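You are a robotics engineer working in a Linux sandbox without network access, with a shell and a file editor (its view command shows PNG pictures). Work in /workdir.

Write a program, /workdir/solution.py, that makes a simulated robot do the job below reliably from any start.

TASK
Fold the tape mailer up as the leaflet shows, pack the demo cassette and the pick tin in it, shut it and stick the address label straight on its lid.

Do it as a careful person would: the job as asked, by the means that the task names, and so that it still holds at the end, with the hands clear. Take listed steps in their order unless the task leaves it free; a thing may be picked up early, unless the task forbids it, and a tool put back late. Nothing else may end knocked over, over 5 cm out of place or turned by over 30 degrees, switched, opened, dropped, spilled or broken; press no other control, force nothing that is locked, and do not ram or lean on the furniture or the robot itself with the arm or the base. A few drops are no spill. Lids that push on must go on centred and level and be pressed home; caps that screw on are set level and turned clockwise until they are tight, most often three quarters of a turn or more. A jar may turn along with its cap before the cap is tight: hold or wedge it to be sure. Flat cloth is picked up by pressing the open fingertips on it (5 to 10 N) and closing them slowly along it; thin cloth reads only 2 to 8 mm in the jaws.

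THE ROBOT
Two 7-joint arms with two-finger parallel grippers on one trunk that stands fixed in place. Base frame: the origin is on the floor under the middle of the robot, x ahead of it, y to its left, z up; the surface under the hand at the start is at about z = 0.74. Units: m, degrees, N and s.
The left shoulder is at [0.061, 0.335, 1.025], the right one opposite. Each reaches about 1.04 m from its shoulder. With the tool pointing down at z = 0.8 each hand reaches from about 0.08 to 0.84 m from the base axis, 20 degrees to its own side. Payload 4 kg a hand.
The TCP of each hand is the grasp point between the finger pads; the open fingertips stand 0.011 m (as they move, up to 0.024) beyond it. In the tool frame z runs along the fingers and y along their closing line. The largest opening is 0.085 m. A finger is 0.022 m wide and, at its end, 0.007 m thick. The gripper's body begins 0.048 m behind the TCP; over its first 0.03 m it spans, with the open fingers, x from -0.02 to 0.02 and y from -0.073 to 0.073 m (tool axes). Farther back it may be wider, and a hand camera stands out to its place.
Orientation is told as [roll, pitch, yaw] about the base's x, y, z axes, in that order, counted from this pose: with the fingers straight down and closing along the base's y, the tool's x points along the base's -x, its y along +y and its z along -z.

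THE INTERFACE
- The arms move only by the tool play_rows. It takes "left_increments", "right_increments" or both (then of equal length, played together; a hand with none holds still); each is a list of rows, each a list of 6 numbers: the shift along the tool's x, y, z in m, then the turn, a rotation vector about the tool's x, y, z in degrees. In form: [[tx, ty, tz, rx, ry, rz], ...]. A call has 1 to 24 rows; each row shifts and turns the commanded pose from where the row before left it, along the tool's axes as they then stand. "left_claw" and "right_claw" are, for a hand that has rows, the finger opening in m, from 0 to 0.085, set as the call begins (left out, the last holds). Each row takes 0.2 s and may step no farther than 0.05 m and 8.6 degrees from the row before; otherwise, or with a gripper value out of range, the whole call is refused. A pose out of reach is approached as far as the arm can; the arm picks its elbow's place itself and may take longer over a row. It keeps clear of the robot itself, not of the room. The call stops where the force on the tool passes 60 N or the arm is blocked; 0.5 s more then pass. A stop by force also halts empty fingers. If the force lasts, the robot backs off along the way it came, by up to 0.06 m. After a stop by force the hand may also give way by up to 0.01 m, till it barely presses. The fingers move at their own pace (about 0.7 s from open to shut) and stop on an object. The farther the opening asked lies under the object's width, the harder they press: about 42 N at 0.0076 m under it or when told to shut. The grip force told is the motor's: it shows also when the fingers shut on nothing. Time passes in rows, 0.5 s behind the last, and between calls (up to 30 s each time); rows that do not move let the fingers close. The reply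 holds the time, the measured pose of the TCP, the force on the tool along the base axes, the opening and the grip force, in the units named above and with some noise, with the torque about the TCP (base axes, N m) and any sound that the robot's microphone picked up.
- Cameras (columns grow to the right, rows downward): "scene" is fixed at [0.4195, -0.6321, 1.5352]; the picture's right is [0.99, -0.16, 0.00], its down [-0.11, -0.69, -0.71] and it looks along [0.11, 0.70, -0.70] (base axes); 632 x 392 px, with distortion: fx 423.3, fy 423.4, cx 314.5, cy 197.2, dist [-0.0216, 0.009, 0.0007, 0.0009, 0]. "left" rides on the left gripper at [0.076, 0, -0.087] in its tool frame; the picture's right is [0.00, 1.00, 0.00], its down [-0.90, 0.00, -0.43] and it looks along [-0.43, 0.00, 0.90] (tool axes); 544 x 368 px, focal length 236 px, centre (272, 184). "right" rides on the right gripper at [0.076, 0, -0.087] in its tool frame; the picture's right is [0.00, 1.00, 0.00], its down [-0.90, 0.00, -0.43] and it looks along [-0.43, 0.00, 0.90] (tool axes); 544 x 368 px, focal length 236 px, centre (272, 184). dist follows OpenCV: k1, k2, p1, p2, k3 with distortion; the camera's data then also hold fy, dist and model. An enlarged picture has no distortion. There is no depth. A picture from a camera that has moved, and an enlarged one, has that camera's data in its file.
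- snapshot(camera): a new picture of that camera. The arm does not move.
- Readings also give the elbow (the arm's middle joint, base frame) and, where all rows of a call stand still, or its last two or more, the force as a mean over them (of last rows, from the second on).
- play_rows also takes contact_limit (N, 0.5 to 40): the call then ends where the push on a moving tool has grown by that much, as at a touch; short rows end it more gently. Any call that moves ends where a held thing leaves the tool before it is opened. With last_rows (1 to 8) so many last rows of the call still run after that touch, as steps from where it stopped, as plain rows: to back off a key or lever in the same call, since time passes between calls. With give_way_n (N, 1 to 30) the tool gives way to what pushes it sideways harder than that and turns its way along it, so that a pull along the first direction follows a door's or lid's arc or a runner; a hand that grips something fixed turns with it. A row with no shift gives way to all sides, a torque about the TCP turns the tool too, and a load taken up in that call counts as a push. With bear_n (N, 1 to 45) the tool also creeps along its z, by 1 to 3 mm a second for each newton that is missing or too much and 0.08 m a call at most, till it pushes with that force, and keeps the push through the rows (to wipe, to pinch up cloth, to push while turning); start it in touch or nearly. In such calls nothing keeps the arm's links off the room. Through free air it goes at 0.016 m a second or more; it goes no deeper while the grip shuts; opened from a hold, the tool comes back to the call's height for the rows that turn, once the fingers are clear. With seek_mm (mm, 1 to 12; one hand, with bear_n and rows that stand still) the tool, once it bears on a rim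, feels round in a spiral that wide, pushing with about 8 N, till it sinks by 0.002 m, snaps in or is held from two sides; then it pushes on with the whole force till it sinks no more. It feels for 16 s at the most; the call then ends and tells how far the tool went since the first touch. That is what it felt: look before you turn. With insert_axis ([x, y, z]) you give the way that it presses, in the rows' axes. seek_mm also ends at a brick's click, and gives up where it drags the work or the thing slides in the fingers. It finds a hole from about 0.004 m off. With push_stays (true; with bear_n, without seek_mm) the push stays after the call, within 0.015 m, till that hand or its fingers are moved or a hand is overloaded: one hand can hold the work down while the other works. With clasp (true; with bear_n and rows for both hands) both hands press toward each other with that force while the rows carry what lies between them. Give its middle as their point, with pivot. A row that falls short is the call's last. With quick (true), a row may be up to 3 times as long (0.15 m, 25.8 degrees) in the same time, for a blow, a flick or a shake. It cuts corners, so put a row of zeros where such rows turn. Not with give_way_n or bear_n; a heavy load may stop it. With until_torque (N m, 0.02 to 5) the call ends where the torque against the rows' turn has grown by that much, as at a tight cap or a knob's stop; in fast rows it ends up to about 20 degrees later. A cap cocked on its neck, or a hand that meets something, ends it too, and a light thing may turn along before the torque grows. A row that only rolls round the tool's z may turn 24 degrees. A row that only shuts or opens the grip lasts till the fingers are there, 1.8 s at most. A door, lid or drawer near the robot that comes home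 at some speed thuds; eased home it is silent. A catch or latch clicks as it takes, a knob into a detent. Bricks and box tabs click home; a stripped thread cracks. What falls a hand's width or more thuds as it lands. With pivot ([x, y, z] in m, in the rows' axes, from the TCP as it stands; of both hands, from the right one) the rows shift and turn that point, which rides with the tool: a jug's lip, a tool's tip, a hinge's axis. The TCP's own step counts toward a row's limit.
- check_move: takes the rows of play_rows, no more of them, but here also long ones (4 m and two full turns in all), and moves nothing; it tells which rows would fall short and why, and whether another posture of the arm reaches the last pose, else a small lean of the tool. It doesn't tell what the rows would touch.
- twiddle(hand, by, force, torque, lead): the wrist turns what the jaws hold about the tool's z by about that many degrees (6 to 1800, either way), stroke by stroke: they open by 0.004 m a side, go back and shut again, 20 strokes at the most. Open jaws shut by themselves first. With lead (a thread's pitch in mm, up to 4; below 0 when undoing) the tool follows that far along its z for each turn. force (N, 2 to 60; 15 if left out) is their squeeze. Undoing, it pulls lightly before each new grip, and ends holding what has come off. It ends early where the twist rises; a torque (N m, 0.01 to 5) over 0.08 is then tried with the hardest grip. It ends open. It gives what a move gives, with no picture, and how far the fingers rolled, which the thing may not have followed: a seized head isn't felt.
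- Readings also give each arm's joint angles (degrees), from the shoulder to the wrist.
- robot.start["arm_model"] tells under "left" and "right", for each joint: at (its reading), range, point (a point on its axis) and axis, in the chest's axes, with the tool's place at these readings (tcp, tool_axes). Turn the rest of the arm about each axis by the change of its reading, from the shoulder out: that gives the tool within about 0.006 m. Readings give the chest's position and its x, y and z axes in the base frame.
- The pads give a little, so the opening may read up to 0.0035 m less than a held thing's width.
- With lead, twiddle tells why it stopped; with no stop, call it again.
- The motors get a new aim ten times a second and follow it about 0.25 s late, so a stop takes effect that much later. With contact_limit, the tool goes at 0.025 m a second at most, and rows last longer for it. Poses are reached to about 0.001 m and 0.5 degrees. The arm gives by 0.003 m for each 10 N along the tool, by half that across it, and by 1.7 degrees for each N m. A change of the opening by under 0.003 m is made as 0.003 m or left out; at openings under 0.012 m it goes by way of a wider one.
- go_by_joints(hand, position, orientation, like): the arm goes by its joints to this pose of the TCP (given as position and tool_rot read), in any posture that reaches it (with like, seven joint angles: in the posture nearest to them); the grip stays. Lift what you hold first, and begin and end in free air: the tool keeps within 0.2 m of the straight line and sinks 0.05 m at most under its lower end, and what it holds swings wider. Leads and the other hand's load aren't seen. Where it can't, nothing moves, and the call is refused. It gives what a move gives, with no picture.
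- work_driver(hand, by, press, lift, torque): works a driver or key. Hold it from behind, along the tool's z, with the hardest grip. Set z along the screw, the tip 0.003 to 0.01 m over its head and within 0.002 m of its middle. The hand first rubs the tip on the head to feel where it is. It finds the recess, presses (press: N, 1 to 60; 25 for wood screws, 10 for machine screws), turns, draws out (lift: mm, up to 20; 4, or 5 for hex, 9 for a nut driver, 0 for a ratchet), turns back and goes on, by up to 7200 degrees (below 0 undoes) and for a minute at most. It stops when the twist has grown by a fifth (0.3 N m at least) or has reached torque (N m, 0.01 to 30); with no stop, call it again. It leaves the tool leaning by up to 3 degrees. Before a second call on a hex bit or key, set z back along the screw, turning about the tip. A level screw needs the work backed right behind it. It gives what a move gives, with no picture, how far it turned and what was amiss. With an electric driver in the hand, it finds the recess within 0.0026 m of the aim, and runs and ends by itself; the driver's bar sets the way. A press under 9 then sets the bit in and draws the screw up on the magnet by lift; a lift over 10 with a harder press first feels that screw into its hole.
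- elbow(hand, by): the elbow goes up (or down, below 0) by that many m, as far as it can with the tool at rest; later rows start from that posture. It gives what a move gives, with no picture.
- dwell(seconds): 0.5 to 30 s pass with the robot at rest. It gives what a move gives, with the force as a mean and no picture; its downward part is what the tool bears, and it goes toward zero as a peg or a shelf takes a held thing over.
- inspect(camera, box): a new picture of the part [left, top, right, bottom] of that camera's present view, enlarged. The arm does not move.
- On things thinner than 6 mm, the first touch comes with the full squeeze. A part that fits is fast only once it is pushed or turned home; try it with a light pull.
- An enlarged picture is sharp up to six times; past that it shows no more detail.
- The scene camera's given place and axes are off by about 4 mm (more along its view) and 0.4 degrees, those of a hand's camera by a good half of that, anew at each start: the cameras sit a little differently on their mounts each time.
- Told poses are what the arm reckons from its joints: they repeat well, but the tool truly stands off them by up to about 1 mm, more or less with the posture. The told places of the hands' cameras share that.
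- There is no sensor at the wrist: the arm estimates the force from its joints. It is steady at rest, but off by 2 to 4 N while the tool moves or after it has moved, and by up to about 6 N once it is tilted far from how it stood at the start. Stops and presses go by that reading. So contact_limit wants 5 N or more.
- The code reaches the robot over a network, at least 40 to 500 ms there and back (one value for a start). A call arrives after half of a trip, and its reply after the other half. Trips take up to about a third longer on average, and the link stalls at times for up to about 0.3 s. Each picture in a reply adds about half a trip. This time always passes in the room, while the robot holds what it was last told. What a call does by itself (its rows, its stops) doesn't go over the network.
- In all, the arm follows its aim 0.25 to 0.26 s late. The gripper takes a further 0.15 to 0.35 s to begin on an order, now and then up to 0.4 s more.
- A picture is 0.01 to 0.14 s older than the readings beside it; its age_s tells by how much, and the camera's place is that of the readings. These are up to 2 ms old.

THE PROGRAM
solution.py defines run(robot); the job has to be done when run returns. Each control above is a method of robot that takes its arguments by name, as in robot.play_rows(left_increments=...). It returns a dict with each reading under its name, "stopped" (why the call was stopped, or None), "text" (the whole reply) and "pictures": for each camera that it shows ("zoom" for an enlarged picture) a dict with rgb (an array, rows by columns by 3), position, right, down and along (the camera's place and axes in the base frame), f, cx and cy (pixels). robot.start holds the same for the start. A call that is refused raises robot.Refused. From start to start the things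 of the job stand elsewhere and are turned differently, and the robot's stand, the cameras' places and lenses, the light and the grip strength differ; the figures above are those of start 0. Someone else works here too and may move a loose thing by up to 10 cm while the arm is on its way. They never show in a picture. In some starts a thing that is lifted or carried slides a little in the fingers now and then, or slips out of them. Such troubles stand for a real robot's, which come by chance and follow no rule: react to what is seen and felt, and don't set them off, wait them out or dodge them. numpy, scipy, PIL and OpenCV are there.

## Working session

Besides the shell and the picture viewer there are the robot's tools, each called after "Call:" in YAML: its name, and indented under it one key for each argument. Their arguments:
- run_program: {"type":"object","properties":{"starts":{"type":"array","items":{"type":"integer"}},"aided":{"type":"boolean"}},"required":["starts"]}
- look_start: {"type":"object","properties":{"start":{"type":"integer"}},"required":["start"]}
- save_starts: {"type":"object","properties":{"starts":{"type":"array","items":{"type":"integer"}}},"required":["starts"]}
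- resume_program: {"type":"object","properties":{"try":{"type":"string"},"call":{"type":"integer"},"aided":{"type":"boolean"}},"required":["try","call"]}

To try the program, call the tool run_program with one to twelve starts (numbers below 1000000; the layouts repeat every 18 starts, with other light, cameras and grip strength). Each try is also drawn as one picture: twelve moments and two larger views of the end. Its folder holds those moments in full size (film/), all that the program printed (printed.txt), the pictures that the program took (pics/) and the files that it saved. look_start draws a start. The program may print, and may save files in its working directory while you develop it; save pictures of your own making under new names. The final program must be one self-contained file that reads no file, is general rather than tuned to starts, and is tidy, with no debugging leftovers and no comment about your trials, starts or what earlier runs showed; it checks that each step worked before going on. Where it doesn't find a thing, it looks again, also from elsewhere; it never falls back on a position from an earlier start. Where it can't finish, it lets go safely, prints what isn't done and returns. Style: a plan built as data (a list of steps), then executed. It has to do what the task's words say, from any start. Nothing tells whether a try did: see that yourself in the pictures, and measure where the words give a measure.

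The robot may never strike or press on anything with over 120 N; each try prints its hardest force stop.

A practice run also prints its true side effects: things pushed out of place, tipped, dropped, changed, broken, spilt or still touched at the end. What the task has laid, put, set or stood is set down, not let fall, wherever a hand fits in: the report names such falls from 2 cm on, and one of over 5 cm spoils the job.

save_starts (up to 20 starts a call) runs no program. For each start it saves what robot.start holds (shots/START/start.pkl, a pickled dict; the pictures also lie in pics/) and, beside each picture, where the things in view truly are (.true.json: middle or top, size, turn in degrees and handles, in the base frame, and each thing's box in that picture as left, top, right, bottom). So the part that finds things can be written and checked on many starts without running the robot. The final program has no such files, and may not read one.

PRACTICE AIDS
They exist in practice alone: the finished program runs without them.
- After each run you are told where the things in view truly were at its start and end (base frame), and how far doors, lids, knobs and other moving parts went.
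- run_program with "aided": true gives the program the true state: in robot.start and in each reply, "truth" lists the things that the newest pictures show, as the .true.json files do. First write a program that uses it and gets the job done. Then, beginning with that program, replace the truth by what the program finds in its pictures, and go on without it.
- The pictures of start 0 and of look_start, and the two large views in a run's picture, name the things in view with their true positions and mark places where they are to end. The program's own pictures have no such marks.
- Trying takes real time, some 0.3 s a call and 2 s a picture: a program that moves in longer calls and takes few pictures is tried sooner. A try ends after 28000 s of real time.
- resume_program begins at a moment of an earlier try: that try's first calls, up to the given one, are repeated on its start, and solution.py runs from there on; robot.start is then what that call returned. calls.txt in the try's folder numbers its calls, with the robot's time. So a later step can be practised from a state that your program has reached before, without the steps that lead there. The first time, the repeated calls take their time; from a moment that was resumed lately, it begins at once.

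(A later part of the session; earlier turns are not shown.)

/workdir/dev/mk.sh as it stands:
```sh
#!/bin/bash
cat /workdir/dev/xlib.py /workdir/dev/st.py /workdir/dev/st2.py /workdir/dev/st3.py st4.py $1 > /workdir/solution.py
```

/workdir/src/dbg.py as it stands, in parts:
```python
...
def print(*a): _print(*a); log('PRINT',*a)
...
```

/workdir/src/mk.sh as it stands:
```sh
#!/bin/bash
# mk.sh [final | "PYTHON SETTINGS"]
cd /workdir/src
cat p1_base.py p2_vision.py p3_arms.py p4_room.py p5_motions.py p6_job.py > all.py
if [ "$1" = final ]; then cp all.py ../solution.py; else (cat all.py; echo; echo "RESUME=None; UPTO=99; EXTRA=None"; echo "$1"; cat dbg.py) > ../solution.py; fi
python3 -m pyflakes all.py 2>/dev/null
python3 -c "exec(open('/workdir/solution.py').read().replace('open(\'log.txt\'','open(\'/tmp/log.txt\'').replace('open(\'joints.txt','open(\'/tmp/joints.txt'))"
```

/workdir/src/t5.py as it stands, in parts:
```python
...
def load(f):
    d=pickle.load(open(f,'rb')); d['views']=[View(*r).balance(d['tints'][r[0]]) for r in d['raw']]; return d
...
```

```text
truly, at the start (base frame, m): tape mailer middle [0.459, -0.061, 0.741], turned -2.0 degrees; demo cassette middle [0.539, 0.252, 0.786], turned 178.0 degrees; tape mailer inside top [0.459, -0.057, 0.743], turned -2.0 degrees; pick tin middle [0.541, 0.322, 0.76], turned 178.0 degrees; address label middle [0.496, -0.426, 0.816], turned -84.0 degrees; tape mailer right front ear middle [0.557, -0.139, 0.741], turned to -0.0 degrees (shut 90.0, open 0.0); tape mailer front wall middle [0.456, -0.137, 0.741], turned to 0.0 degrees (shut 90.0, open 0.0); tape mailer right outer wall middle [0.57, -0.065, 0.741], turned to -0.0 degrees (shut 90.0, open 0.0); tape mailer right wall top middle [0.601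, -0.066, 0.741], turned to -0.0 degrees (shut 90.0, open 0.0); tape mailer right inner wall middle [0.631, -0.067, 0.741], turned to -0.0 degrees (shut 90.0, open 0.0); tape mailer left front ear middle [0.355, -0.133, 0.741], turned to -0.0 degrees (shut 90.0, open 0.0); tape mailer tuck flap middle [0.466, 0.161, 0.741], turned to -0.0 degrees (shut 90.0, open 0.0); tape mailer right back ear middle [0.562, 0.011, 0.741], turned to 0.0 degrees (shut 90.0, open 0.0); tape mailer lid middle [0.464, 0.09, 0.741], turned to -0.0 degrees (shut 90.0, open 0.0); tape mailer back wall middle [0.461, 0.015, 0.741], turned to -0.0 degrees (shut 90.0, open 0.0); tape mailer left lid wing middle [0.372, 0.093, 0.741], turned to 0.0 degrees (shut 90.0, open 0.0)
truly, at the end (base frame, m): address label middle [0.481, -0.068, 0.796], turned -83.0 degrees; tape mailer right wall top middle [0.472, -0.006, 0.796], turned to 91.3 degrees (shut 90.0, open 0.0); tape mailer left wall top middle [0.495, -0.165, 0.796], turned to 92.4 degrees (shut 90.0, open 0.0); tape mailer right lid wing middle [0.472, -0.014, 0.774], turned to 88.9 degrees (shut 90.0, open 0.0); tape mailer right outer wall middle [0.471, -0.003, 0.769], turned to 89.5 degrees (shut 90.0, open 0.0); tape mailer left lid wing middle [0.493, -0.158, 0.774], turned to 88.9 degrees (shut 90.0, open 0.0); tape mailer left outer wall middle [0.495, -0.168, 0.769], turned to 89.5 degrees (shut 90.0, open 0.0); tape mailer right inner wall middle [0.472, -0.01, 0.77], turned to 87.9 degrees (shut 90.0, open 0.0); tape mailer left inner wall middle [0.494, -0.161, 0.77], turned to 86.8 degrees (shut 90.0, open 0.0); tape mailer lid middle [0.483, -0.086, 0.794], turned to 91.5 degrees (shut 90.0, open 0.0); tape mailer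 back wall middle [0.435, -0.093, 0.769], turned to 91.3 degrees (shut 90.0, open 0.0); tape mailer tuck flap middle [0.529, -0.079, 0.768], turned to 88.0 degrees (shut 90.0, open 0.0); tape mailer front wall middle [0.532, -0.079, 0.769], turned to 89.2 degrees (shut 90.0, open 0.0); label feeder middle [0.551, -0.42, 0.777], turned -84.0 degrees; order board middle [0.54, 0.282, 0.751], turned 178.0 degrees; mailer leaflet middle [0.869, 0.003, 0.873], turned -101.0 degrees
truly, parts that move: tape mailer right front ear turns from 90 (shut) to 0 (open) degrees: -0 at the start, -25.7 to 152.6 on the way, 89.4 at the end; tape mailer front wall turns from 90 (shut) to 0 (open) degrees: 0 at the start, 0 to 145.6 on the way, 89.2 at the end; tape mailer right outer wall turns from 90 (shut) to 0 (open) degrees: -0 at the start, -0.2 to 90.6 on the way, 89.5 at the end; tape mailer right wall top turns from 90 (shut) to 0 (open) degrees: -0 at the start, -0 to 95.1 on the way, 91.3 at the end; tape mailer right inner wall turns from 90 (shut) to 0 (open) degrees: -0 at the start, -0 to 136.7 on the way, 87.9 at the end; tape mailer left front ear turns from 90 (shut) to 0 (open) degrees: -0 at the start, -25.7 to 158.7 on the way, 89.4 at the end; tape mailer tuck flap turns from 90 (shut) to 0 (open) degrees: -0 at the start, -0 to 115.3 on the way, 88 at the end; tape mailer right back ear turns from 90 (shut) to 0 (open) degrees: 0 at the start, -27.6 to 151.7 on the way, 89.4 at the end
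The mailer is folded, packed, shut and labelled.

start 220: the program ran to its end; ended at 710 s after 488 calls; force stops 0; side effects: none; picture: runs/107_start220/film.png
truly, at the start (base frame, m): tape mailer middle [0.48, -0.055, 0.741], turned -170.0 degrees; demo cassette middle [0.425, 0.204, 0.786], turned 134.0 degrees; tape mailer inside top [0.481, -0.059, 0.743], turned -170.0 degrees; pick tin middle [0.476, 0.252, 0.76], turned 134.0 degrees; address label middle [0.495, -0.438, 0.816], turned -86.0 degrees; order board middle [0.447, 0.224, 0.751], turned 134.0 degrees; tape mailer left front ear middle [0.567, 0.036, 0.741], turned to -0.0 degrees (shut 90.0, open 0.0); tape mailer lid middle [0.506, -0.204, 0.741], turned to -0.0 degrees (shut 90.0, open 0.0); tape mailer front wall middle [0.467, 0.02, 0.741], turned to 0.0 degrees (shut 90.0, open 0.0); tape mailer back wall middle [0.493, -0.131, 0.741], turned to -0.0 degrees (shut 90.0, open 0.0); tape mailer tuck flap middle [0.518, -0.274, 0.741], turned to -0.0 degrees (shut 90.0, open 0.0); tape mailer left lid wing middle [0.596, -0.189, 0.741], turned to 0.0 degrees (shut 90.0, open 0.0); tape mailer right lid wing middle [0.415, -0.22, 0.741], turned to 0.0 degrees (shut 90.0, open 0.0); tape mailer left back ear middle [0.592, -0.112, 0.741], turned to 0.0 degrees (shut 90.0, open 0.0); tape mailer right back ear middle [0.393, -0.146, 0.741], turned to 0.0 degrees (shut 90.0, open 0.0); tape mailer left outer wall middle [0.589, -0.036, 0.741], turned to -0.0 degrees (shut 90.0, open 0.0)
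truly, at the end (base frame, m): address label middle [0.481, -0.114, 0.796], turned -80.0 degrees; tape mailer right wall top middle [0.473, -0.053, 0.796], turned to 93.4 degrees (shut 90.0, open 0.0); tape mailer left wall top middle [0.497, -0.211, 0.796], turned to 92.4 degrees (shut 90.0, open 0.0); tape mailer right lid wing middle [0.473, -0.061, 0.774], turned to 88.9 degrees (shut 90.0, open 0.0); tape mailer right outer wall middle [0.472, -0.05, 0.769], turned to 89.5 degrees (shut 90.0, open 0.0); tape mailer left lid wing middle [0.495, -0.204, 0.774], turned to 88.9 degrees (shut 90.0, open 0.0); tape mailer left outer wall middle [0.498, -0.215, 0.769], turned to 89.5 degrees (shut 90.0, open 0.0); tape mailer right inner wall middle [0.473, -0.057, 0.769], turned to 85.9 degrees (shut 90.0, open 0.0); tape mailer left inner wall middle [0.497, -0.208, 0.77], turned to 86.8 degrees (shut 90.0, open 0.0); tape mailer lid middle [0.485, -0.132, 0.794], turned to 91.5 degrees (shut 90.0, open 0.0); label feeder middle [0.549, -0.434, 0.777], turned -86.0 degrees; tape mailer back wall middle [0.437, -0.14, 0.769], turned to 91.3 degrees (shut 90.0, open 0.0); tape mailer tuck flap middle [0.531, -0.125, 0.768], turned to 88.0 degrees (shut 90.0, open 0.0); tape mailer front wall middle [0.534, -0.124, 0.769], turned to 89.2 degrees (shut 90.0, open 0.0); order board middle [0.447, 0.224, 0.751], turned 134.0 degrees; mailer leaflet middle [0.817, 0.035, 0.873], turned -76.0 degrees
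truly, parts that move: tape mailer left front ear turns from 90 (shut) to 0 (open) degrees: -0 at the start, -27.9 to 156.2 on the way, 89.4 at the end; tape mailer lid turns from 90 (shut) to 0 (open) degrees: -0 at the start, -4.4 to 91.5 on the way, 91.5 at the end; tape mailer front wall turns from 90 (shut) to 0 (open) degrees: 0 at the start, 0 to 146.8 on the way, 89.2 at the end; tape mailer back wall turns from 90 (shut) to 0 (open) degrees: -0 at the start, -0.1 to 148.5 on the way, 91.3 at the end; tape mailer tuck flap turns from 90 (shut) to 0 (open) degrees: -0 at the start, -0 to 116.8 on the way, 88 at the end; tape mailer left lid wing turns from 90 (shut) to 0 (open) degrees: 0 at the start, 0 to 149.7 on the way, 88.9 at the end; tape mailer right lid wing turns from 90 (shut) to 0 (open) degrees: 0 at the start, 0 to 151.9 on the way, 88.9 at the end; tape mailer left back ear turns from 90 (shut) to 0 (open) degrees: 0 at the start, -27.9 to 164.5 on the way, 89.4 at the end
The mailer is folded, packed, shut and labelled.

start 221: the program ran to its end; ended at 702 s after 457 calls; force stops 0; side effects: none; picture: runs/107_start221/film.png
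truly, at the start (base frame, m): tape mailer middle [0.489, 0.198, 0.741], turned -128.0 degrees; demo cassette middle [0.524, 0.427, 0.786], turned -116.0 degrees; tape mailer inside top [0.492, 0.196, 0.743], turned -128.0 degrees; pick tin middle [0.461, 0.457, 0.76], turned -116.0 degrees; address label middle [0.522, -0.27, 0.816], turned -59.0 degrees; order board middle [0.497, 0.44, 0.751], turned -116.0 degrees; tape mailer left inner wall middle [0.596, 0.333, 0.741], turned to -0.0 degrees (shut 90.0, open 0.0); tape mailer left front ear middle [0.493, 0.324, 0.741], turned to -0.0 degrees (shut 90.0, open 0.0); tape mailer left wall top middle [0.577, 0.31, 0.741], turned to -0.0 degrees (shut 90.0, open 0.0); tape mailer right inner wall middle [0.383, 0.063, 0.741], turned to -0.0 degrees (shut 90.0, open 0.0); tape mailer left outer wall middle [0.558, 0.285, 0.741], turned to -0.0 degrees (shut 90.0, open 0.0); tape mailer right wall top middle [0.401, 0.087, 0.741], turned to -0.0 degrees (shut 90.0, open 0.0); tape mailer right outer wall middle [0.42, 0.111, 0.741], turned to -0.0 degrees (shut 90.0, open 0.0); tape mailer right back ear middle [0.485, 0.072, 0.741], turned to 0.0 degrees (shut 90.0, open 0.0); red synthesizer lead middle [0.696, 0.615, 0.75]; tape mailer right lid wing middle [0.551, 0.032, 0.741], turned to 0.0 degrees (shut 90.0, open 0.0)
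truly, at the end (base frame, m): address label middle [0.508, 0.067, 0.796], turned -82.0 degrees; tape mailer right wall top middle [0.497, 0.128, 0.796], turned to 92.9 degrees (shut 90.0, open 0.0); tape mailer left wall top middle [0.523, -0.031, 0.797], turned to 88.2 degrees (shut 90.0, open 0.0); tape mailer right lid wing middle [0.497, 0.12, 0.774], turned to 88.9 degrees (shut 90.0, open 0.0); tape mailer right outer wall middle [0.497, 0.131, 0.769], turned to 89.5 degrees (shut 90.0, open 0.0); tape mailer left lid wing middle [0.521, -0.023, 0.774], turned to 88.9 degrees (shut 90.0, open 0.0); tape mailer left outer wall middle [0.524, -0.034, 0.769], turned to 89.5 degrees (shut 90.0, open 0.0); tape mailer right inner wall middle [0.498, 0.124, 0.769], turned to 86.4 degrees (shut 90.0, open 0.0); tape mailer left inner wall middle [0.522, -0.027, 0.77], turned to 91.1 degrees (shut 90.0, open 0.0); label feeder middle [0.569, -0.241, 0.777], turned -59.0 degrees; tape mailer lid middle [0.51, 0.048, 0.794], turned to 91.5 degrees (shut 90.0, open 0.0); tape mailer back wall middle [0.462, 0.041, 0.769], turned to 91.3 degrees (shut 90.0, open 0.0); tape mailer tuck flap middle [0.556, 0.056, 0.768], turned to 88.0 degrees (shut 90.0, open 0.0); tape mailer front wall middle [0.559, 0.056, 0.769], turned to 89.2 degrees (shut 90.0, open 0.0); order board middle [0.497, 0.44, 0.751], turned -116.0 degrees; mailer leaflet middle [0.882, 0.111, 0.873], turned -84.0 degrees
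truly, parts that move: tape mailer left inner wall turns from 90 (shut) to 0 (open) degrees: -0 at the start, -0 to 138.4 on the way, 91.1 at the end; tape mailer left front ear turns from 90 (shut) to 0 (open) degrees: -0 at the start, -25.5 to 157.3 on the way, 89.4 at the end; tape mailer left wall top turns from 90 (shut) to 0 (open) degrees: -0 at the start, -0.1 to 89.6 on the way, 88.2 at the end; tape mailer right inner wall turns from 90 (shut) to 0 (open) degrees: -0 at the start, -0 to 129.4 on the way, 86.4 at the end; tape mailer left outer wall turns from 90 (shut) to 0 (open) degrees: -0 at the start, -0.9 to 90.5 on the way, 89.5 at the end; tape mailer right wall top turns from 90 (shut) to 0 (open) degrees: -0 at the start, -0 to 95.1 on the way, 92.9 at the end; tape mailer right outer wall turns from 90 (shut) to 0 (open) degrees: -0 at the start, -0.2 to 90.6 on the way, 89.5 at the end; tape mailer right back ear turns from 90 (shut) to 0 (open) degrees: 0 at the start, -23.7 to 153 on the way, 89.4 at the end
The mailer is folded, packed, shut and labelled.

start 222: the program ran to its end; ended at 136 s after 78 calls; force stops 0; side effects: none; picture: runs/107_start222/film.png
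truly, at the start (base frame, m): tape mailer middle [0.624, 0.094, 0.742], turned -90.0 degrees; demo cassette middle [0.581, 0.36, 0.786], turned -95.0 degrees; tape mailer inside top [0.628, 0.094, 0.743], turned -90.0 degrees; pick tin middle [0.512, 0.366, 0.76], turned -95.0 degrees; address label middle [0.582, -0.218, 0.816], turned -81.0 degrees; order board middle [0.552, 0.363, 0.752], turned -95.0 degrees; tape mailer left front ear middle [0.549, 0.196, 0.742], turned to -0.0 degrees (shut 90.0, open 0.0); tape mailer left inner wall middle [0.625, 0.266, 0.742], turned to 0.0 degrees (shut 90.0, open 0.0); tape mailer left wall top middle [0.625, 0.236, 0.742], turned to -0.0 degrees (shut 90.0, open 0.0); tape mailer left outer wall middle [0.625, 0.205, 0.742], turned to -0.0 degrees (shut 90.0, open 0.0); tape mailer right front ear middle [0.548, -0.006, 0.742], turned to 0.0 degrees (shut 90.0, open 0.0); tape mailer front wall middle [0.547, 0.095, 0.742], turned to -0.0 degrees (shut 90.0, open 0.0); label feeder middle [0.636, -0.209, 0.777], turned -81.0 degrees; tape mailer left back ear middle [0.7, 0.195, 0.742], turned to -0.0 degrees (shut 90.0, open 0.0); tape mailer right inner wall middle [0.622, -0.078, 0.742], turned to 0.0 degrees (shut 90.0, open 0.0); tape mailer right wall top middle [0.622, -0.048, 0.742], turned to -0.0 degrees (shut 90.0, open 0.0)
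truly, at the end (base frame, m): tape mailer middle [0.71, 0.116, 0.742], turned 90.0 degrees; demo cassette middle [0.58, 0.359, 0.786], turned -96.0 degrees; tape mailer inside top [0.706, 0.116, 0.743], turned 90.0 degrees; pick tin middle [0.51, 0.366, 0.76], turned -96.0 degrees; address label middle [0.582, -0.218, 0.816], turned -81.0 degrees; tape mailer left lid wing middle [0.559, 0.024, 0.742], turned to 0.2 degrees (shut 90.0, open 0.0); tape mailer left back ear middle [0.635, 0.015, 0.742], turned to 0.4 degrees (shut 90.0, open 0.0); tape mailer lid middle [0.559, 0.116, 0.742], turned to 0.0 degrees (shut 90.0, open 0.0); tape mailer back wall middle [0.634, 0.116, 0.742], turned to -0.0 degrees (shut 90.0, open 0.0); tape mailer tuck flap middle [0.488, 0.115, 0.742], turned to 0.2 degrees (shut 90.0, open 0.0); tape mailer left outer wall middle [0.711, 0.005, 0.742], turned to 0.3 degrees (shut 90.0, open 0.0); tape mailer left wall top middle [0.711, -0.026, 0.742], turned to -0.0 degrees (shut 90.0, open 0.0); tape mailer left inner wall middle [0.711, -0.056, 0.742], turned to -0.0 degrees (shut 90.0, open 0.0); tape mailer left front ear middle [0.766, 0.015, 0.767], turned to -9.6 degrees (shut 90.0, open 0.0); label feeder middle [0.636, -0.209, 0.777], turned -81.0 degrees; tape mailer right lid wing middle [0.558, 0.207, 0.742], turned to 0.1 degrees (shut 90.0, open 0.0)
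truly, parts that move: tape mailer left front ear turns from 90 (shut) to 0 (open) degrees: -0 at the start, -25.3 to -0 on the way, -9.6 at the end; tape mailer left inner wall turns from 90 (shut) to 0 (open) degrees: 0 at the start, 0 to 0 on the way, -0 at the end; tape mailer left wall top turns from 90 (shut) to 0 (open) degrees: -0 at the start, -0 to -0 on the way, -0 at the end; tape mailer left outer wall turns from 90 (shut) to 0 (open) degrees: -0 at the start, -0 to 0.4 on the way, 0.3 at the end; tape mailer right front ear turns from 90 (shut) to 0 (open) degrees: 0 at the start, -25.3 to 0 on the way, -9.6 at the end; tape mailer front wall turns from 90 (shut) to 0 (open) degrees: -0 at the start, -0 to 145.5 on the way, 83.4 at the end; tape mailer left back ear turns from 90 (shut) to 0 (open) degrees: -0 at the start, -0 to 0.4 on the way, 0.4 at the end; tape mailer right inner wall turns from 90 (shut) to 0 (open) degrees: 0 at the start, 0 to 0 on the way, -0 at the end
lift the back wall: out of reach, approached as far as the arm can: row 6 (row 6: joint 7 at its end (1 is at the shoulder); short by 0.02 m and 7.0 degrees)
Gave up (out of reach, approached as far as the arm can: row 1 (row 1: joint 6, 7 at its end (1 is at the shoulder); short by 0.031 m and 1.0 degrees)). Not done: lift the back wall; stand the back wall up; turn the left ears in; roll the left side over its ears; turn the right ears in; roll the right side over its ears; pack the cassette; pack the pick tin; turn the left wing in; turn the right wing in; bend the tuck flap; shut the lid; stick the label on
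```

```bash
cd /workdir; tail -32 runs/107_start222/calls.txt | tr '\n' ';'; echo; tail -28 runs/107_start212/calls.txt | tr '\n' ';'; echo; cat src/dbg.py | head -70
```

```text
47 72.3 s play_rows;48 77.0 s dwell;49 79.1 s play_rows;50 80.2 s play_rows;51 81.4 s play_rows;52 84.6 s play_rows;53 84.8 s snapshot;54 85.0 s snapshot;55 86.3 s play_rows;56 86.4 s snapshot;57 86.7 s snapshot;58 93.9 s play_rows;59 98.8 s play_rows;60 100.3 s play_rows;61 105.9 s play_rows;62 109.9 s play_rows;63 113.2 s play_rows;64 116.5 s play_rows;65 116.7 s snapshot;66 116.9 s snapshot;67 120.2 s play_rows;68 121.6 s play_rows;69 122.5 s play_rows;70 125.3 s play_rows;71 126.8 s play_rows;72 128.0 s play_rows;73 129.0 s play_rows;74 131.0 s play_rows;75 132.2 s play_rows;76 133.3 s play_rows;77 134.1 s play_rows;78 135.5 s play_rows;
317 568.4 s play_rows;318 569.5 s play_rows;319 570.5 s play_rows;320 571.6 s play_rows;321 572.7 s play_rows;322 573.8 s play_rows;323 574.8 s play_rows;324 575.9 s play_rows;325 577.0 s play_rows;326 578.1 s play_rows;327 579.2 s play_rows;328 580.4 s play_rows;329 581.4 s play_rows;330 582.5 s play_rows;331 583.7 s play_rows;332 584.8 s play_rows;333 585.9 s play_rows;334 587.0 s play_rows;335 588.1 s play_rows;336 589.2 s play_rows;337 590.3 s play_rows;338 591.4 s play_rows;339 592.6 s play_rows;340 594.0 s play_rows;341 595.3 s play_rows;342 596.7 s play_rows;343 597.8 s play_rows;344 598.9 s play_rows;

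# ---- practice-only logging
import pickle, time, traceback, sys
np.set_printoptions(precision=1,suppress=True,linewidth=200)
_log=open('log.txt','w'); _T0=time.time(); _S={'calls':0,'truth':{},'fresh':{},'pics':[],'n':0}
_print=print; _jl=open('joints.txt','w')
def log(*a): _log.write(' '.join(str(x) for x in a)+'\n'); _log.flush()
def print(*a): _print(*a); log('PRINT',*a)
def _short(h): return h.replace('left ','L').replace('right ','R').replace(' wall','').replace('wall ','').replace(' ear','E')
def _true_folds():
    out={}
    for n,t in _S['fresh'].items():
        if 'now' in t:
            n=n[12:]; n=n.replace('right ','@').replace('left ','right ').replace('@','left ').replace('lid wing','wing')
            out[{'front wall':'front','back wall':'back','tuck flap':'tuck'}.get(n,n)]=t['now']
    return out
class _Robot:
    def __init__(s,r): s.r=r; s.Refused=r.Refused; s.start=r.start
    def __getattr__(s,name):
        f=getattr(s.r,name)
        def call(**k):
            rep=f(**k); _S['calls']+=1
            if rep.get('pictures'):
                for t in rep.get('truth') or []: _S['truth'][t['name']]=t; _S['fresh'][t['name']]=t
            if 'left_elbow' in rep and name=='play_rows':
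                c=[]
                for h in SIDE:
                    ax=Rotation.from_euler('xyz',rep[h+'_tool_rot'],degrees=True).as_matrix()*(-1,1,-1); t=np.array(rep[h+'_position'])*1000; w=t-ax[:,2]*WRIST
                    c.append(np.vstack([np.linspace(np.array(rep[h+'_elbow'])*1000,w,30),np.linspace(w,t-ax[:,2]*140,15)]))
                d=spatial.distance.cdist(*c)
                if d.min()<150:
                    fr=sys._getframe()
                    while fr.f_code.co_name in('call','follow','move','go','jaws','pinch','press','relax','hold','_hd'): fr=fr.f_back
                    log('   ARMS %.0f'%d.min(),*np.unravel_index(d.argmin(),d.shape),fr.f_code.co_name)
            if name=='elbow': log('   ELBOW',k,np.array(_S['last'][k['hand']+'_elbow'])*1000,np.array(rep[k['hand']+'_elbow'])*1000,(np.array(rep[k['hand']+'_position'])-_S['last'][k['hand']+'_position'])*1000,rep['stopped'])
            if 'left_elbow' in rep: _S['last']=rep
            if 'left_elbow' in rep and name!='snapshot':
                fr=sys._getframe()
                while fr.f_code.co_name in('call','follow','move','go','jaws','pinch','press','relax','hold','_hd'): fr=fr.f_back
                _jl.write('%d %s %s %s\n'%(_S['calls'],name,fr.f_code.co_name,' '.join('%.0f'%v for h in SIDE for v in [*rep[h+'_joint angles'],*np.array(rep[h+'_elbow'])*1000,*np.array(rep[h+'_position'])*1000]))); _jl.flush()
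            for l in rep['text'].split('\n'):
                if l.startswith(('stopped','heard')) or 'out of reach' in l: log('   TEXT',_S['calls'],l[:170])
            return rep
        return call
_View_init=View.__init__
def _vi(s,hand,picture,mount,hidden_by): _View_init(s,hand,picture,mount,hidden_by); s.raw=(hand,picture,mount.copy(),hidden_by)
View.__init__=_vi
_fit=fit_mailer
def fit_mailer(views,values,spread,mounts=None):
    r=_fit(views,values,spread,mounts); _S['fit']=(views,values,spread,r); return r
def _report(job,tag,before,arg):
    views,start,spread,(v,q)=_S['fit']; v=pack(job.mailer,job.folds); fr,folds=unpack(v); m=_S['fresh'].get('tape mailer'); tf=_true_folds(); _S['n']+=1
    err='' if m is None else 'err %s %.1f'%((fr.origin[:2]-np.array(m['centre'][:2])*1000)@fr.axes[:2,:2],wrap(fr.yaw-m['yaw']))
    log('  %s#%d c%d q%.2f'%(tag,_S['n'],_S['calls'],q),'(%.0f %.0f %.0f)'%(*fr.origin[:2],wrap(fr.yaw)),err,' '.join('%s=%.0f/%s'%(_short(h),folds[h],'%.0f'%tf[h] if h in tf else '?') for h in HINGES if (arg and h in arg) or (h in tf and abs(tf[h]-folds[h])>2.5) or (tag=='look' and h in('front','back') and folds[h]>5)))
    pickle.dump(dict(tag=tag,raw=[w.raw for w in views],tints=job.tints,before=before,hoped=arg,start=start,spread=spread,values=v,truth=dict(_S['fresh']),tf=tf),open('look%03d.pkl'%_S['n'],'wb')); _S['fresh']={}
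def _wrap_look(name):
    f=getattr(Job,name)
    def g(job,*a):
        before=pack(job.mailer,job.folds); _S['fresh']={}
        try: return f(job,*a)
        finally:
            if 'fit' in _S: _report(job,name,before,a[0] if a else None)
    setattr(Job,name,g)
_wrap_look('look'); _wrap_look('glance')
_slide=Job.slide
def _sl(job,goal): log('  slide to',goal.origin,goal.yaw); return _slide(job,goal)
Job.slide=_sl
_play=Job.play
def _pl(job,motions):
    log('  play c%d cost %.2f'%(_S['calls'],job.cost(Rehearsal(motions,job.folds,{h:job.mailer.local(p) for h,p in job.arms.aim.items()})))); return _play(job,motions)
```

View /workdir/runs/107_start222/film.png

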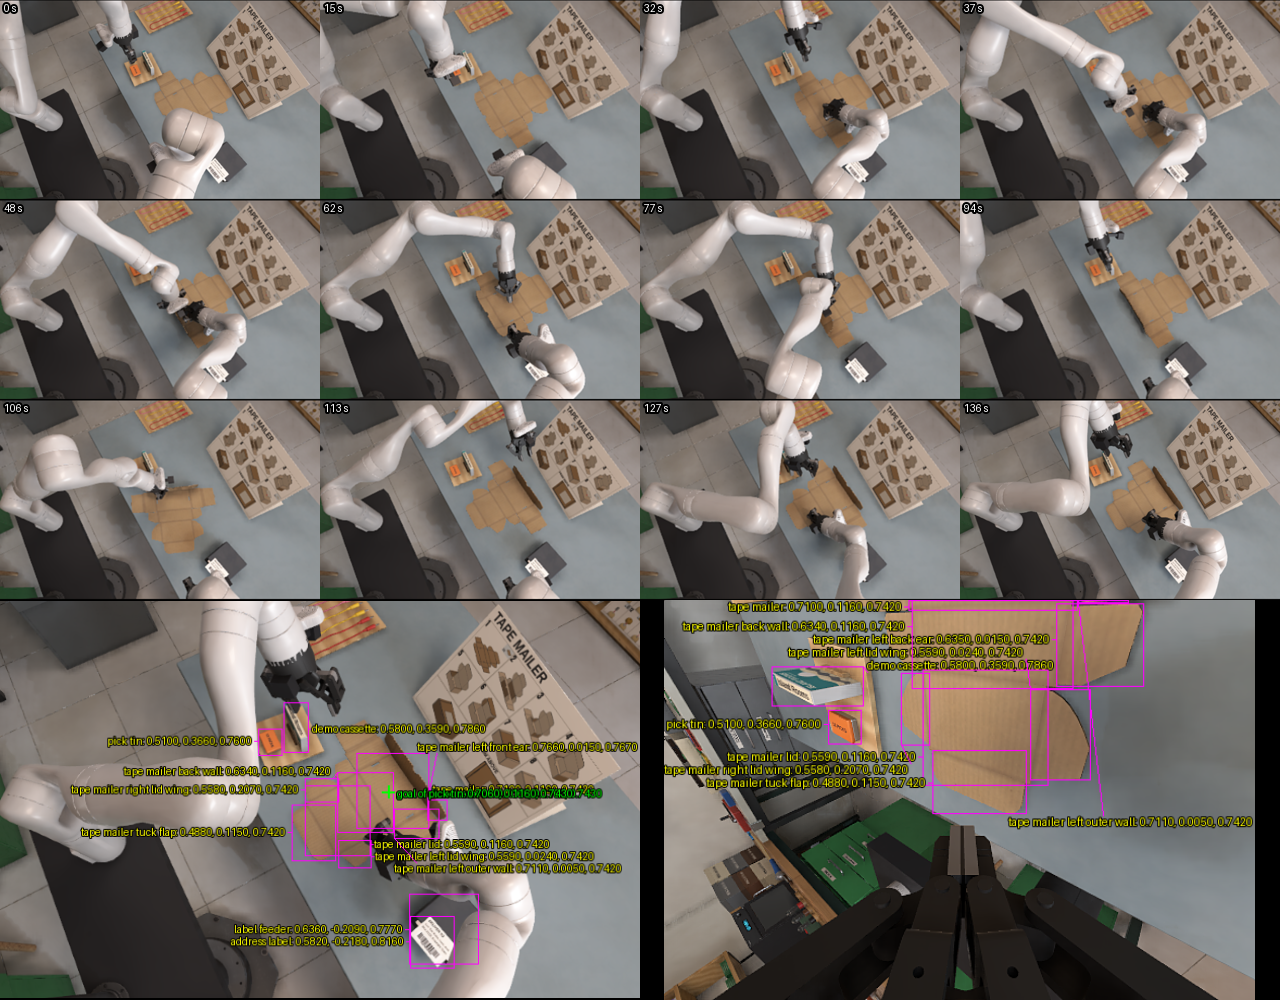

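View /workdir/runs/107_start212/film.png

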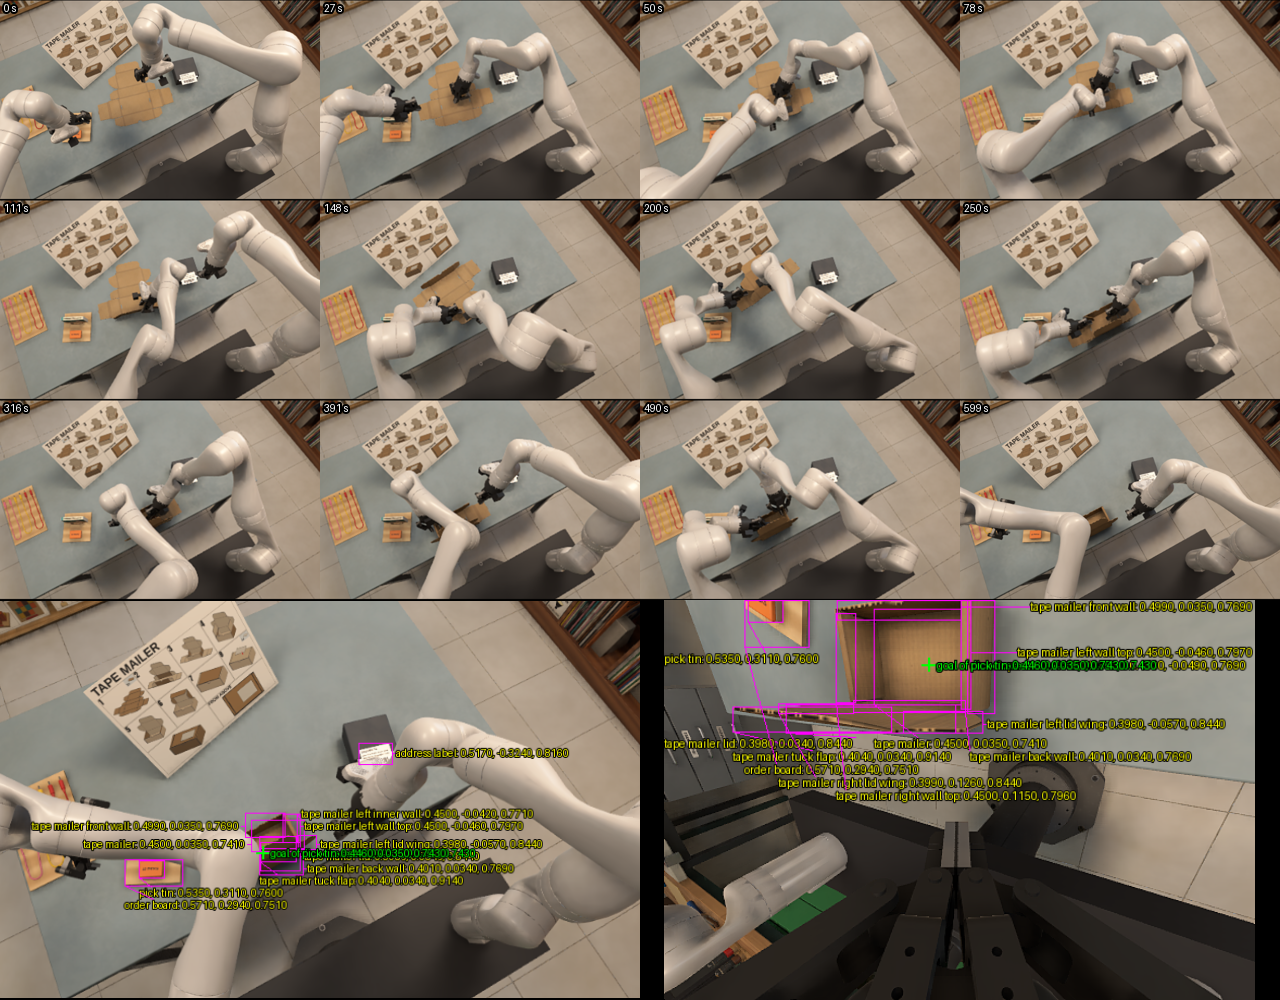

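```bash
cd /workdir; python3 -c "
import pickle,numpy as np,glob
np.set_printoptions(precision=3,suppress=True,linewidth=170)
s=pickle.load(open('shots/6/start.pkl','rb'))
for h in ('left','right'):
    m=s['arm_model'][h]
    for k in m: print(h,k,np.array(m[k]).tolist())
    break
for f in sorted(glob.glob('runs/*/joints.txt')):
    rows=[l.split() for l in open(f)]
    if len(rows)<150: continue
    A=np.array([r[3:] for r in rows],float); out=f.split('/')[1]
    for o,h in ((0,'L'),(13,'R')):
        q=A[:,o:o+7]; i=np.abs(q[20:,6]).argmax()+20; k=q[:,5].argmin(); k5=np.abs(q[:,4]).argmax()
        out+=' | %s j7 %4d %-14s j6min %4d %-14s j6max %d j5 %4d'%(h,q[i,6],rows[i][2][:14],q[k,5],rows[k][2][:14],q[:,5].max(),q[k5,4])
    print(out)
"; sed -n 70,200p src/dbg.py
```

```text
left at [-34.94, 29.7, -67.01, 90.55, 27.76, 78.34, 144.94]
left range [[-175.0, 175.0], [-126.0, 126.0], [-175.0, 175.0], [2.0, 145.0], [-175.0, 175.0], [-117.0, 117.0], [-175.0, 175.0]]
left point [[0.06, 0.33, -0.1284], [0.0569, 0.3344, 0.0], [0.1387, 0.3993, 0.1827], [0.2214, 0.4541, 0.3684], [0.3857, 0.3318, 0.3292], [0.4705, 0.272, 0.3078], [0.4704, 0.2719, 0.1404]]
left axis [[0.0, 0.0, -1.0], [-0.5728, 0.8197, 0.0], [0.4061, 0.2838, 0.8686], [0.4317, 0.7782, -0.4561], [0.8014, -0.563, -0.2019], [0.5748, 0.8183, 0.0001], [0.0003, 0.0, -1.0]]
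left slides [False, False, False, False, False, False, False]
left tcp [0.4705, 0.2719, -0.0017]
left tool_axes [[-1.0, 0.0006, -0.0003], [0.0006, 1.0, 0.0], [0.0003, 0.0, -1.0]]
094_start46 | L j7  104 attempt        j6min   15 hold_down      j6max 107 j5  -60 | R j7 -131 crease_back_wa j6min   18 fold_ear       j6max 118 j5  -39
094_start52 | L j7 -110 slide          j6min   12 fold_wing      j6max 102 j5  -68 | R j7  114 peel_label     j6min    3 roll_side      j6max 102 j5 -112
094_start55 | L j7  -88 views_from     j6min   -5 fold_wing      j6max 100 j5   64 | R j7 -111 hover          j6min  -23 hold_down      j6max 115 j5  -76
094_start56 | L j7  151 slide          j6min    3 tip_up         j6max 100 j5  -96 | R j7 -102 close_lid      j6min   -8 roll_side      j6max 105 j5 -110
094_start58 | L j7   96 fold_ear       j6min   -6 hold_corner    j6max 106 j5 -111 | R j7 -138 crease_back_wa j6min    2 crease_back_wa j6max 89 j5  -42
094_start59 | L j7   89 fold_ear       j6min    9 tip_up         j6max 103 j5  -76 | R j7  120 lay_label      j6min   -6 roll_side      j6max 104 j5 -141
094_start60 | L j7  134 slide          j6min   19 lay_label      j6max 108 j5  -88 | R j7  -99 close_lid      j6min  -14 roll_side      j6max 103 j5  -79
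094_start61 | L j7 -125 crease_back_wa j6min   -6 crease_front_w j6max 98 j5   78 | R j7  105 peel_label     j6min   23 roll_side      j6max 105 j5 -112
094_start62 | L j7  124 attempt        j6min   20 hold_corner    j6max 111 j5  -86 | R j7  115 lay_label      j6min   20 take           j6max 115 j5 -119
094_start66 | L j7 -119 crease_back_wa j6min  -16 square_walls   j6max 102 j5   85 | R j7  -92 take           j6min   25 roll_side      j6max 105 j5 -123
094_start67 | L j7  118 slide          j6min    7 hold_corner    j6max 105 j5  -87 | R j7  -78 bear           j6min  -25 fold_ear       j6max 99 j5   43
097_start100 | L j7  131 slide          j6min   27 slide          j6max 111 j5  -94 | R j7  130 lay_label      j6min   20 crease_back_wa j6max 117 j5 -147
097_start103 | L j7  115 slide          j6min    6 hold_corner    j6max 105 j5  -87 | R j7 -144 close_lid      j6min  -25 fold_ear       j6max 102 j5   49
097_start63 | L j7  116 slide          j6min   11 slide          j6max 98 j5  -76 | R j7 -100 close_lid      j6min    2 roll_side      j6max 105 j5 -104
097_start64 | L j7  131 slide          j6min   28 slide          j6max 110 j5  -95 | R j7  146 lay_label      j6min  -65 views_from     j6max 118 j5 -154
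097_start69 | L j7  -60 let_go         j6min   10 slide          j6max 99 j5  -66 | R j7 -122 hover          j6min   13 crease_back_wa j6max 104 j5  -80
097_start71 | L j7  135 slide          j6min   17 fold_wing      j6max 107 j5  -76 | R j7 -138 close_lid      j6min  -11 roll_side      j6max 99 j5   46
097_start72 | L j7 -176 slide          j6min -105 click_side     j6max 83 j5  157 | R j7  109 peel_label     j6min    4 roll_side      j6max 102 j5  -97
097_start77 | L j7   93 fold_ear       j6min    8 tip_up         j6max 100 j5  -78 | R j7  140 lay_label      j6min  -67 views_from     j6max 99 j5 -150
097_start78 | L j7  133 slide          j6min    2 hold_corner    j6max 108 j5  -78 | R j7 -125 close_lid      j6min  -23 roll_side      j6max 94 j5  -56
097_start80 | L j7  125 attempt        j6min   19 hold_corner    j6max 112 j5  -85 | R j7  117 lay_label      j6min   20 take           j6max 115 j5 -123
097_start84 | L j7 -113 hover          j6min  -21 square_walls   j6max 104 j5  -70 | R j7 -121 slide          j6min  -30 hold_down      j6max 102 j5  -68
097_start85 | L j7  116 slide          j6min    6 hold_corner    j6max 109 j5  -84 | R j7 -143 close_lid      j6min  -26 fold_ear       j6max 100 j5   52
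102_start115 | L j7  147 crease_front_w j6min   -2 crease_front_w j6max 106 j5  -94 | R j7 -104 close_lid      j6min    2 peel_label     j6max 107 j5 -112
102_start123 | L j7  121 slide          j6min   14 hold_corner    j6max 105 j5  -96 | R j7 -119 hover          j6min   13 crease_back_wa j6max 103 j5  -79
102_start129 | L j7  -71 let_go         j6min    0 hold_corner    j6max 104 j5  -97 | R j7 -120 close_lid      j6min    4 crease_back_wa j6max 94 j5  -80
102_start131 | L j7   90 fold_ear       j6min    9 tip_up         j6max 102 j5  -80 | R j7  133 lay_label      j6min   -1 roll_side      j6max 104 j5 -143
102_start134 | L j7  122 attempt        j6min   15 fold_ear       j6max 107 j5  -48 | R j7  126 lay_label      j6min   20 crease_back_wa j6max 115 j5 -141
102_start138 | L j7  144 crease_front_w j6min  -25 roll_side      j6max 106 j5 -132 | R j7 -120 slide          j6min   18 roll_side      j6max 105 j5 -126
102_start139 | L j7  110 slide          j6min    5 close_lid      j6max 105 j5  -87 | R j7 -141 close_lid      j6min  -26 fold_ear       j6max 100 j5   49
102_start154 | L j7  134 slide          j6min   32 slide          j6max 112 j5  -97 | R j7 -125 crease_back_wa j6min  -49 lay_label      j6max 118 j5  -43
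102_start162 | L j7 -176 seat_side      j6min -104 click_side     j6max 84 j5  160 | R j7  109 peel_label     j6min   23 roll_side      j6max 105 j5 -100
102_start180 | L j7 -176 views_from     j6min -112 views_from     j6max 97 j5  157 | R j7 -102 close_lid      j6min    0 peel_label     j6max 102 j5  -97
102_start182 | L j7  161 crease_front_w j6min   -5 crease_front_w j6max 99 j5  -73 | R j7 -107 close_lid      j6min    4 roll_side      j6max 106 j5 -104
102_start188 | L j7  123 attempt        j6min   16 close_lid      j6max 113 j5 -100 | R j7  128 lay_label      j6min    9 crease_back_wa j6max 113 j5 -128
    log('  play c%d cost %.2f'%(_S['calls'],job.cost(Rehearsal(motions,job.folds,{h:job.mailer.local(p) for h,p in job.arms.aim.items()})))); return _play(job,motions)
Job.play=_pl
_hold=Hands.hold
def _hd(s,h,pose,depth):
    f0=s.force(h); _hold(s,h,pose,depth)
    if isinstance(s,Arms): log('   hold',h[0],'F',(s.force(h)-f0)@s.frame.axes,'aim off',(s.aim[h].at-s.frame.pose(pose).at)@s.frame.axes)
Hands.hold=_hd
_give=Arms.give
def _gv(s,h): g=_give(s,h); log('   give',h[0],g); return g
Arms.give=_gv
_ew=Arms.expect_width
def _ew2(s,h,a,b): log('   width',h,'%.1f'%s.width(h)); return _ew(s,h,a,b)
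Arms.expect_width=_ew2
_find=find_thing
def find_thing(views,thing,table,near,span):
    top,c=_find(views,thing,table,near,span); t=_S['truth'].get({'cassette':'demo cassette'}.get(thing.name,thing.name)); _S['n']+=1
    log('  find#%d'%_S['n'],thing.name,'%.2f'%c,top.origin,'%.0f'%top.yaw,'' if t is None else 'err %s %.1f'%((top.origin-np.r_[t['centre'][:2],t['foot_top_z'][1]]*1000)@top.axes,wrap(2*(top.yaw-t['yaw']))/2))
    if len(views)<5: pickle.dump(dict(raw=[w.raw for w in views],thing=thing.name,table=table,near=near,span=span,truth=t,tints=_S['job'].tints),open('find%03d.pkl'%_S['n'],'wb'))
    return top,c
_ft=fit_top
def fit_top(views,looks,size,frame,slack=3.0):
    top,c=_ft(views,looks,size,frame,slack)
    if sys._getframe(1).f_code.co_name!='find_thing' and 'job' in _S:
        _S['n']+=1; log('  top#%d'%_S['n'],'%.2f'%c,(top.origin-frame.origin)@frame.axes,'%.1f'%(top.yaw-frame.yaw))
        pickle.dump(dict(raw=[w.raw for w in views],size=size,frame=(*frame.origin,frame.yaw),tints=_S['job'].tints),open('top%03d.pkl'%_S['n'],'wb'))
    return top,c
_shows=shows
def shows(*a): r=_shows(*a); log('  shows %.2f'%r); return r
_carry=carry_out
def carry_out(job,step):
    k=_PLAN.index(step); _S['job']=job
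    if k==0 and RESUME is None: _S['fit']=None; del _S['fit']
    if k>UPTO: raise Failed('practice stop')
    if RESUME is not None and not _S.get('resumed'):
        _S['resumed']=1; st=pickle.load(open('/workdir/runs/%s/state%02d.pkl'%RESUME,'rb')); _S['calls']=st['calls']; _S['n']=st['n']
        for h in SIDE: job.mounts[h][:]=st['mounts'][h]
        job.tints=st['tints']; job.believe(st['values']); job.things={t:Frame(*v) for t,v in zip((TIN,CASSETTE,LABEL),st['things'])}
        job.room=Room.__new__(Room); job.room.__dict__.update(pickle.load(open(_S.setdefault('room',st['room'] if st['room'][0]=='/' else '/workdir/runs/%s/room.pkl'%RESUME[0]),'rb')))
        job.arms.aim={h:Pose(*p) for h,p in st['aim'].items()}; job.locked_sides={h for h in SIDE if job.folds[h+' outer wall']>75}
    if job.room is not None:
        import os
        if 'room' not in _S: _S['room']='room.pkl'; pickle.dump({**job.room.__dict__,'distance':job.room.distance.astype(np.float16)},open('room.pkl','wb'))
        pickle.dump(dict(calls=_S['calls'],n=_S['n'],mounts=job.mounts,tints=job.tints,values=pack(job.mailer,job.folds),things=[(*job.things[t].origin,job.things[t].yaw) for t in(TIN,CASSETTE,LABEL)],room=_S['room'],aim={h:tuple(p) for h,p in job.arms.aim.items()}),open('state%02d.pkl'%k,'wb'))
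    log('STEP',k,step.name,'call',_S['calls'],'t=%.0f/%.0f'%(job.arms.reading['time_s'],time.time()-_T0))
    _carry(job,step)
    if k==0: _report(job,'survey',None,None); log('  edge',job.room.edge,'table %.1f'%job.room.table)
_run=run; _PLAN=list(PLAN)
def run(robot):
    global PLAN,RESUME,UPTO
    r=_Robot(robot)
    if RESUME is not None:
        if 'left_position' not in r.start: r.start=robot.dwell(seconds=.5)
        if isinstance(RESUME,list): RESUME=min(RESUME,key=lambda c:sum(np.linalg.norm(p[0]-np.array(r.start[h+'_position'])*1000) for h,p in pickle.load(open('/workdir/runs/%s/state%02d.pkl'%c,'rb'))['aim'].items()))
        if UPTO is None: UPTO=RESUME[1]
        PLAN=_PLAN[RESUME[1]:]
    try: _run(r)
    except Exception: log(traceback.format_exc()); raise
    log('END call',_S['calls'],'real %.0f'%(time.time()-_T0))
```

```bash
cd /workdir/src; ./mk.sh "UPTO=9"
```

```text
(no output)
```

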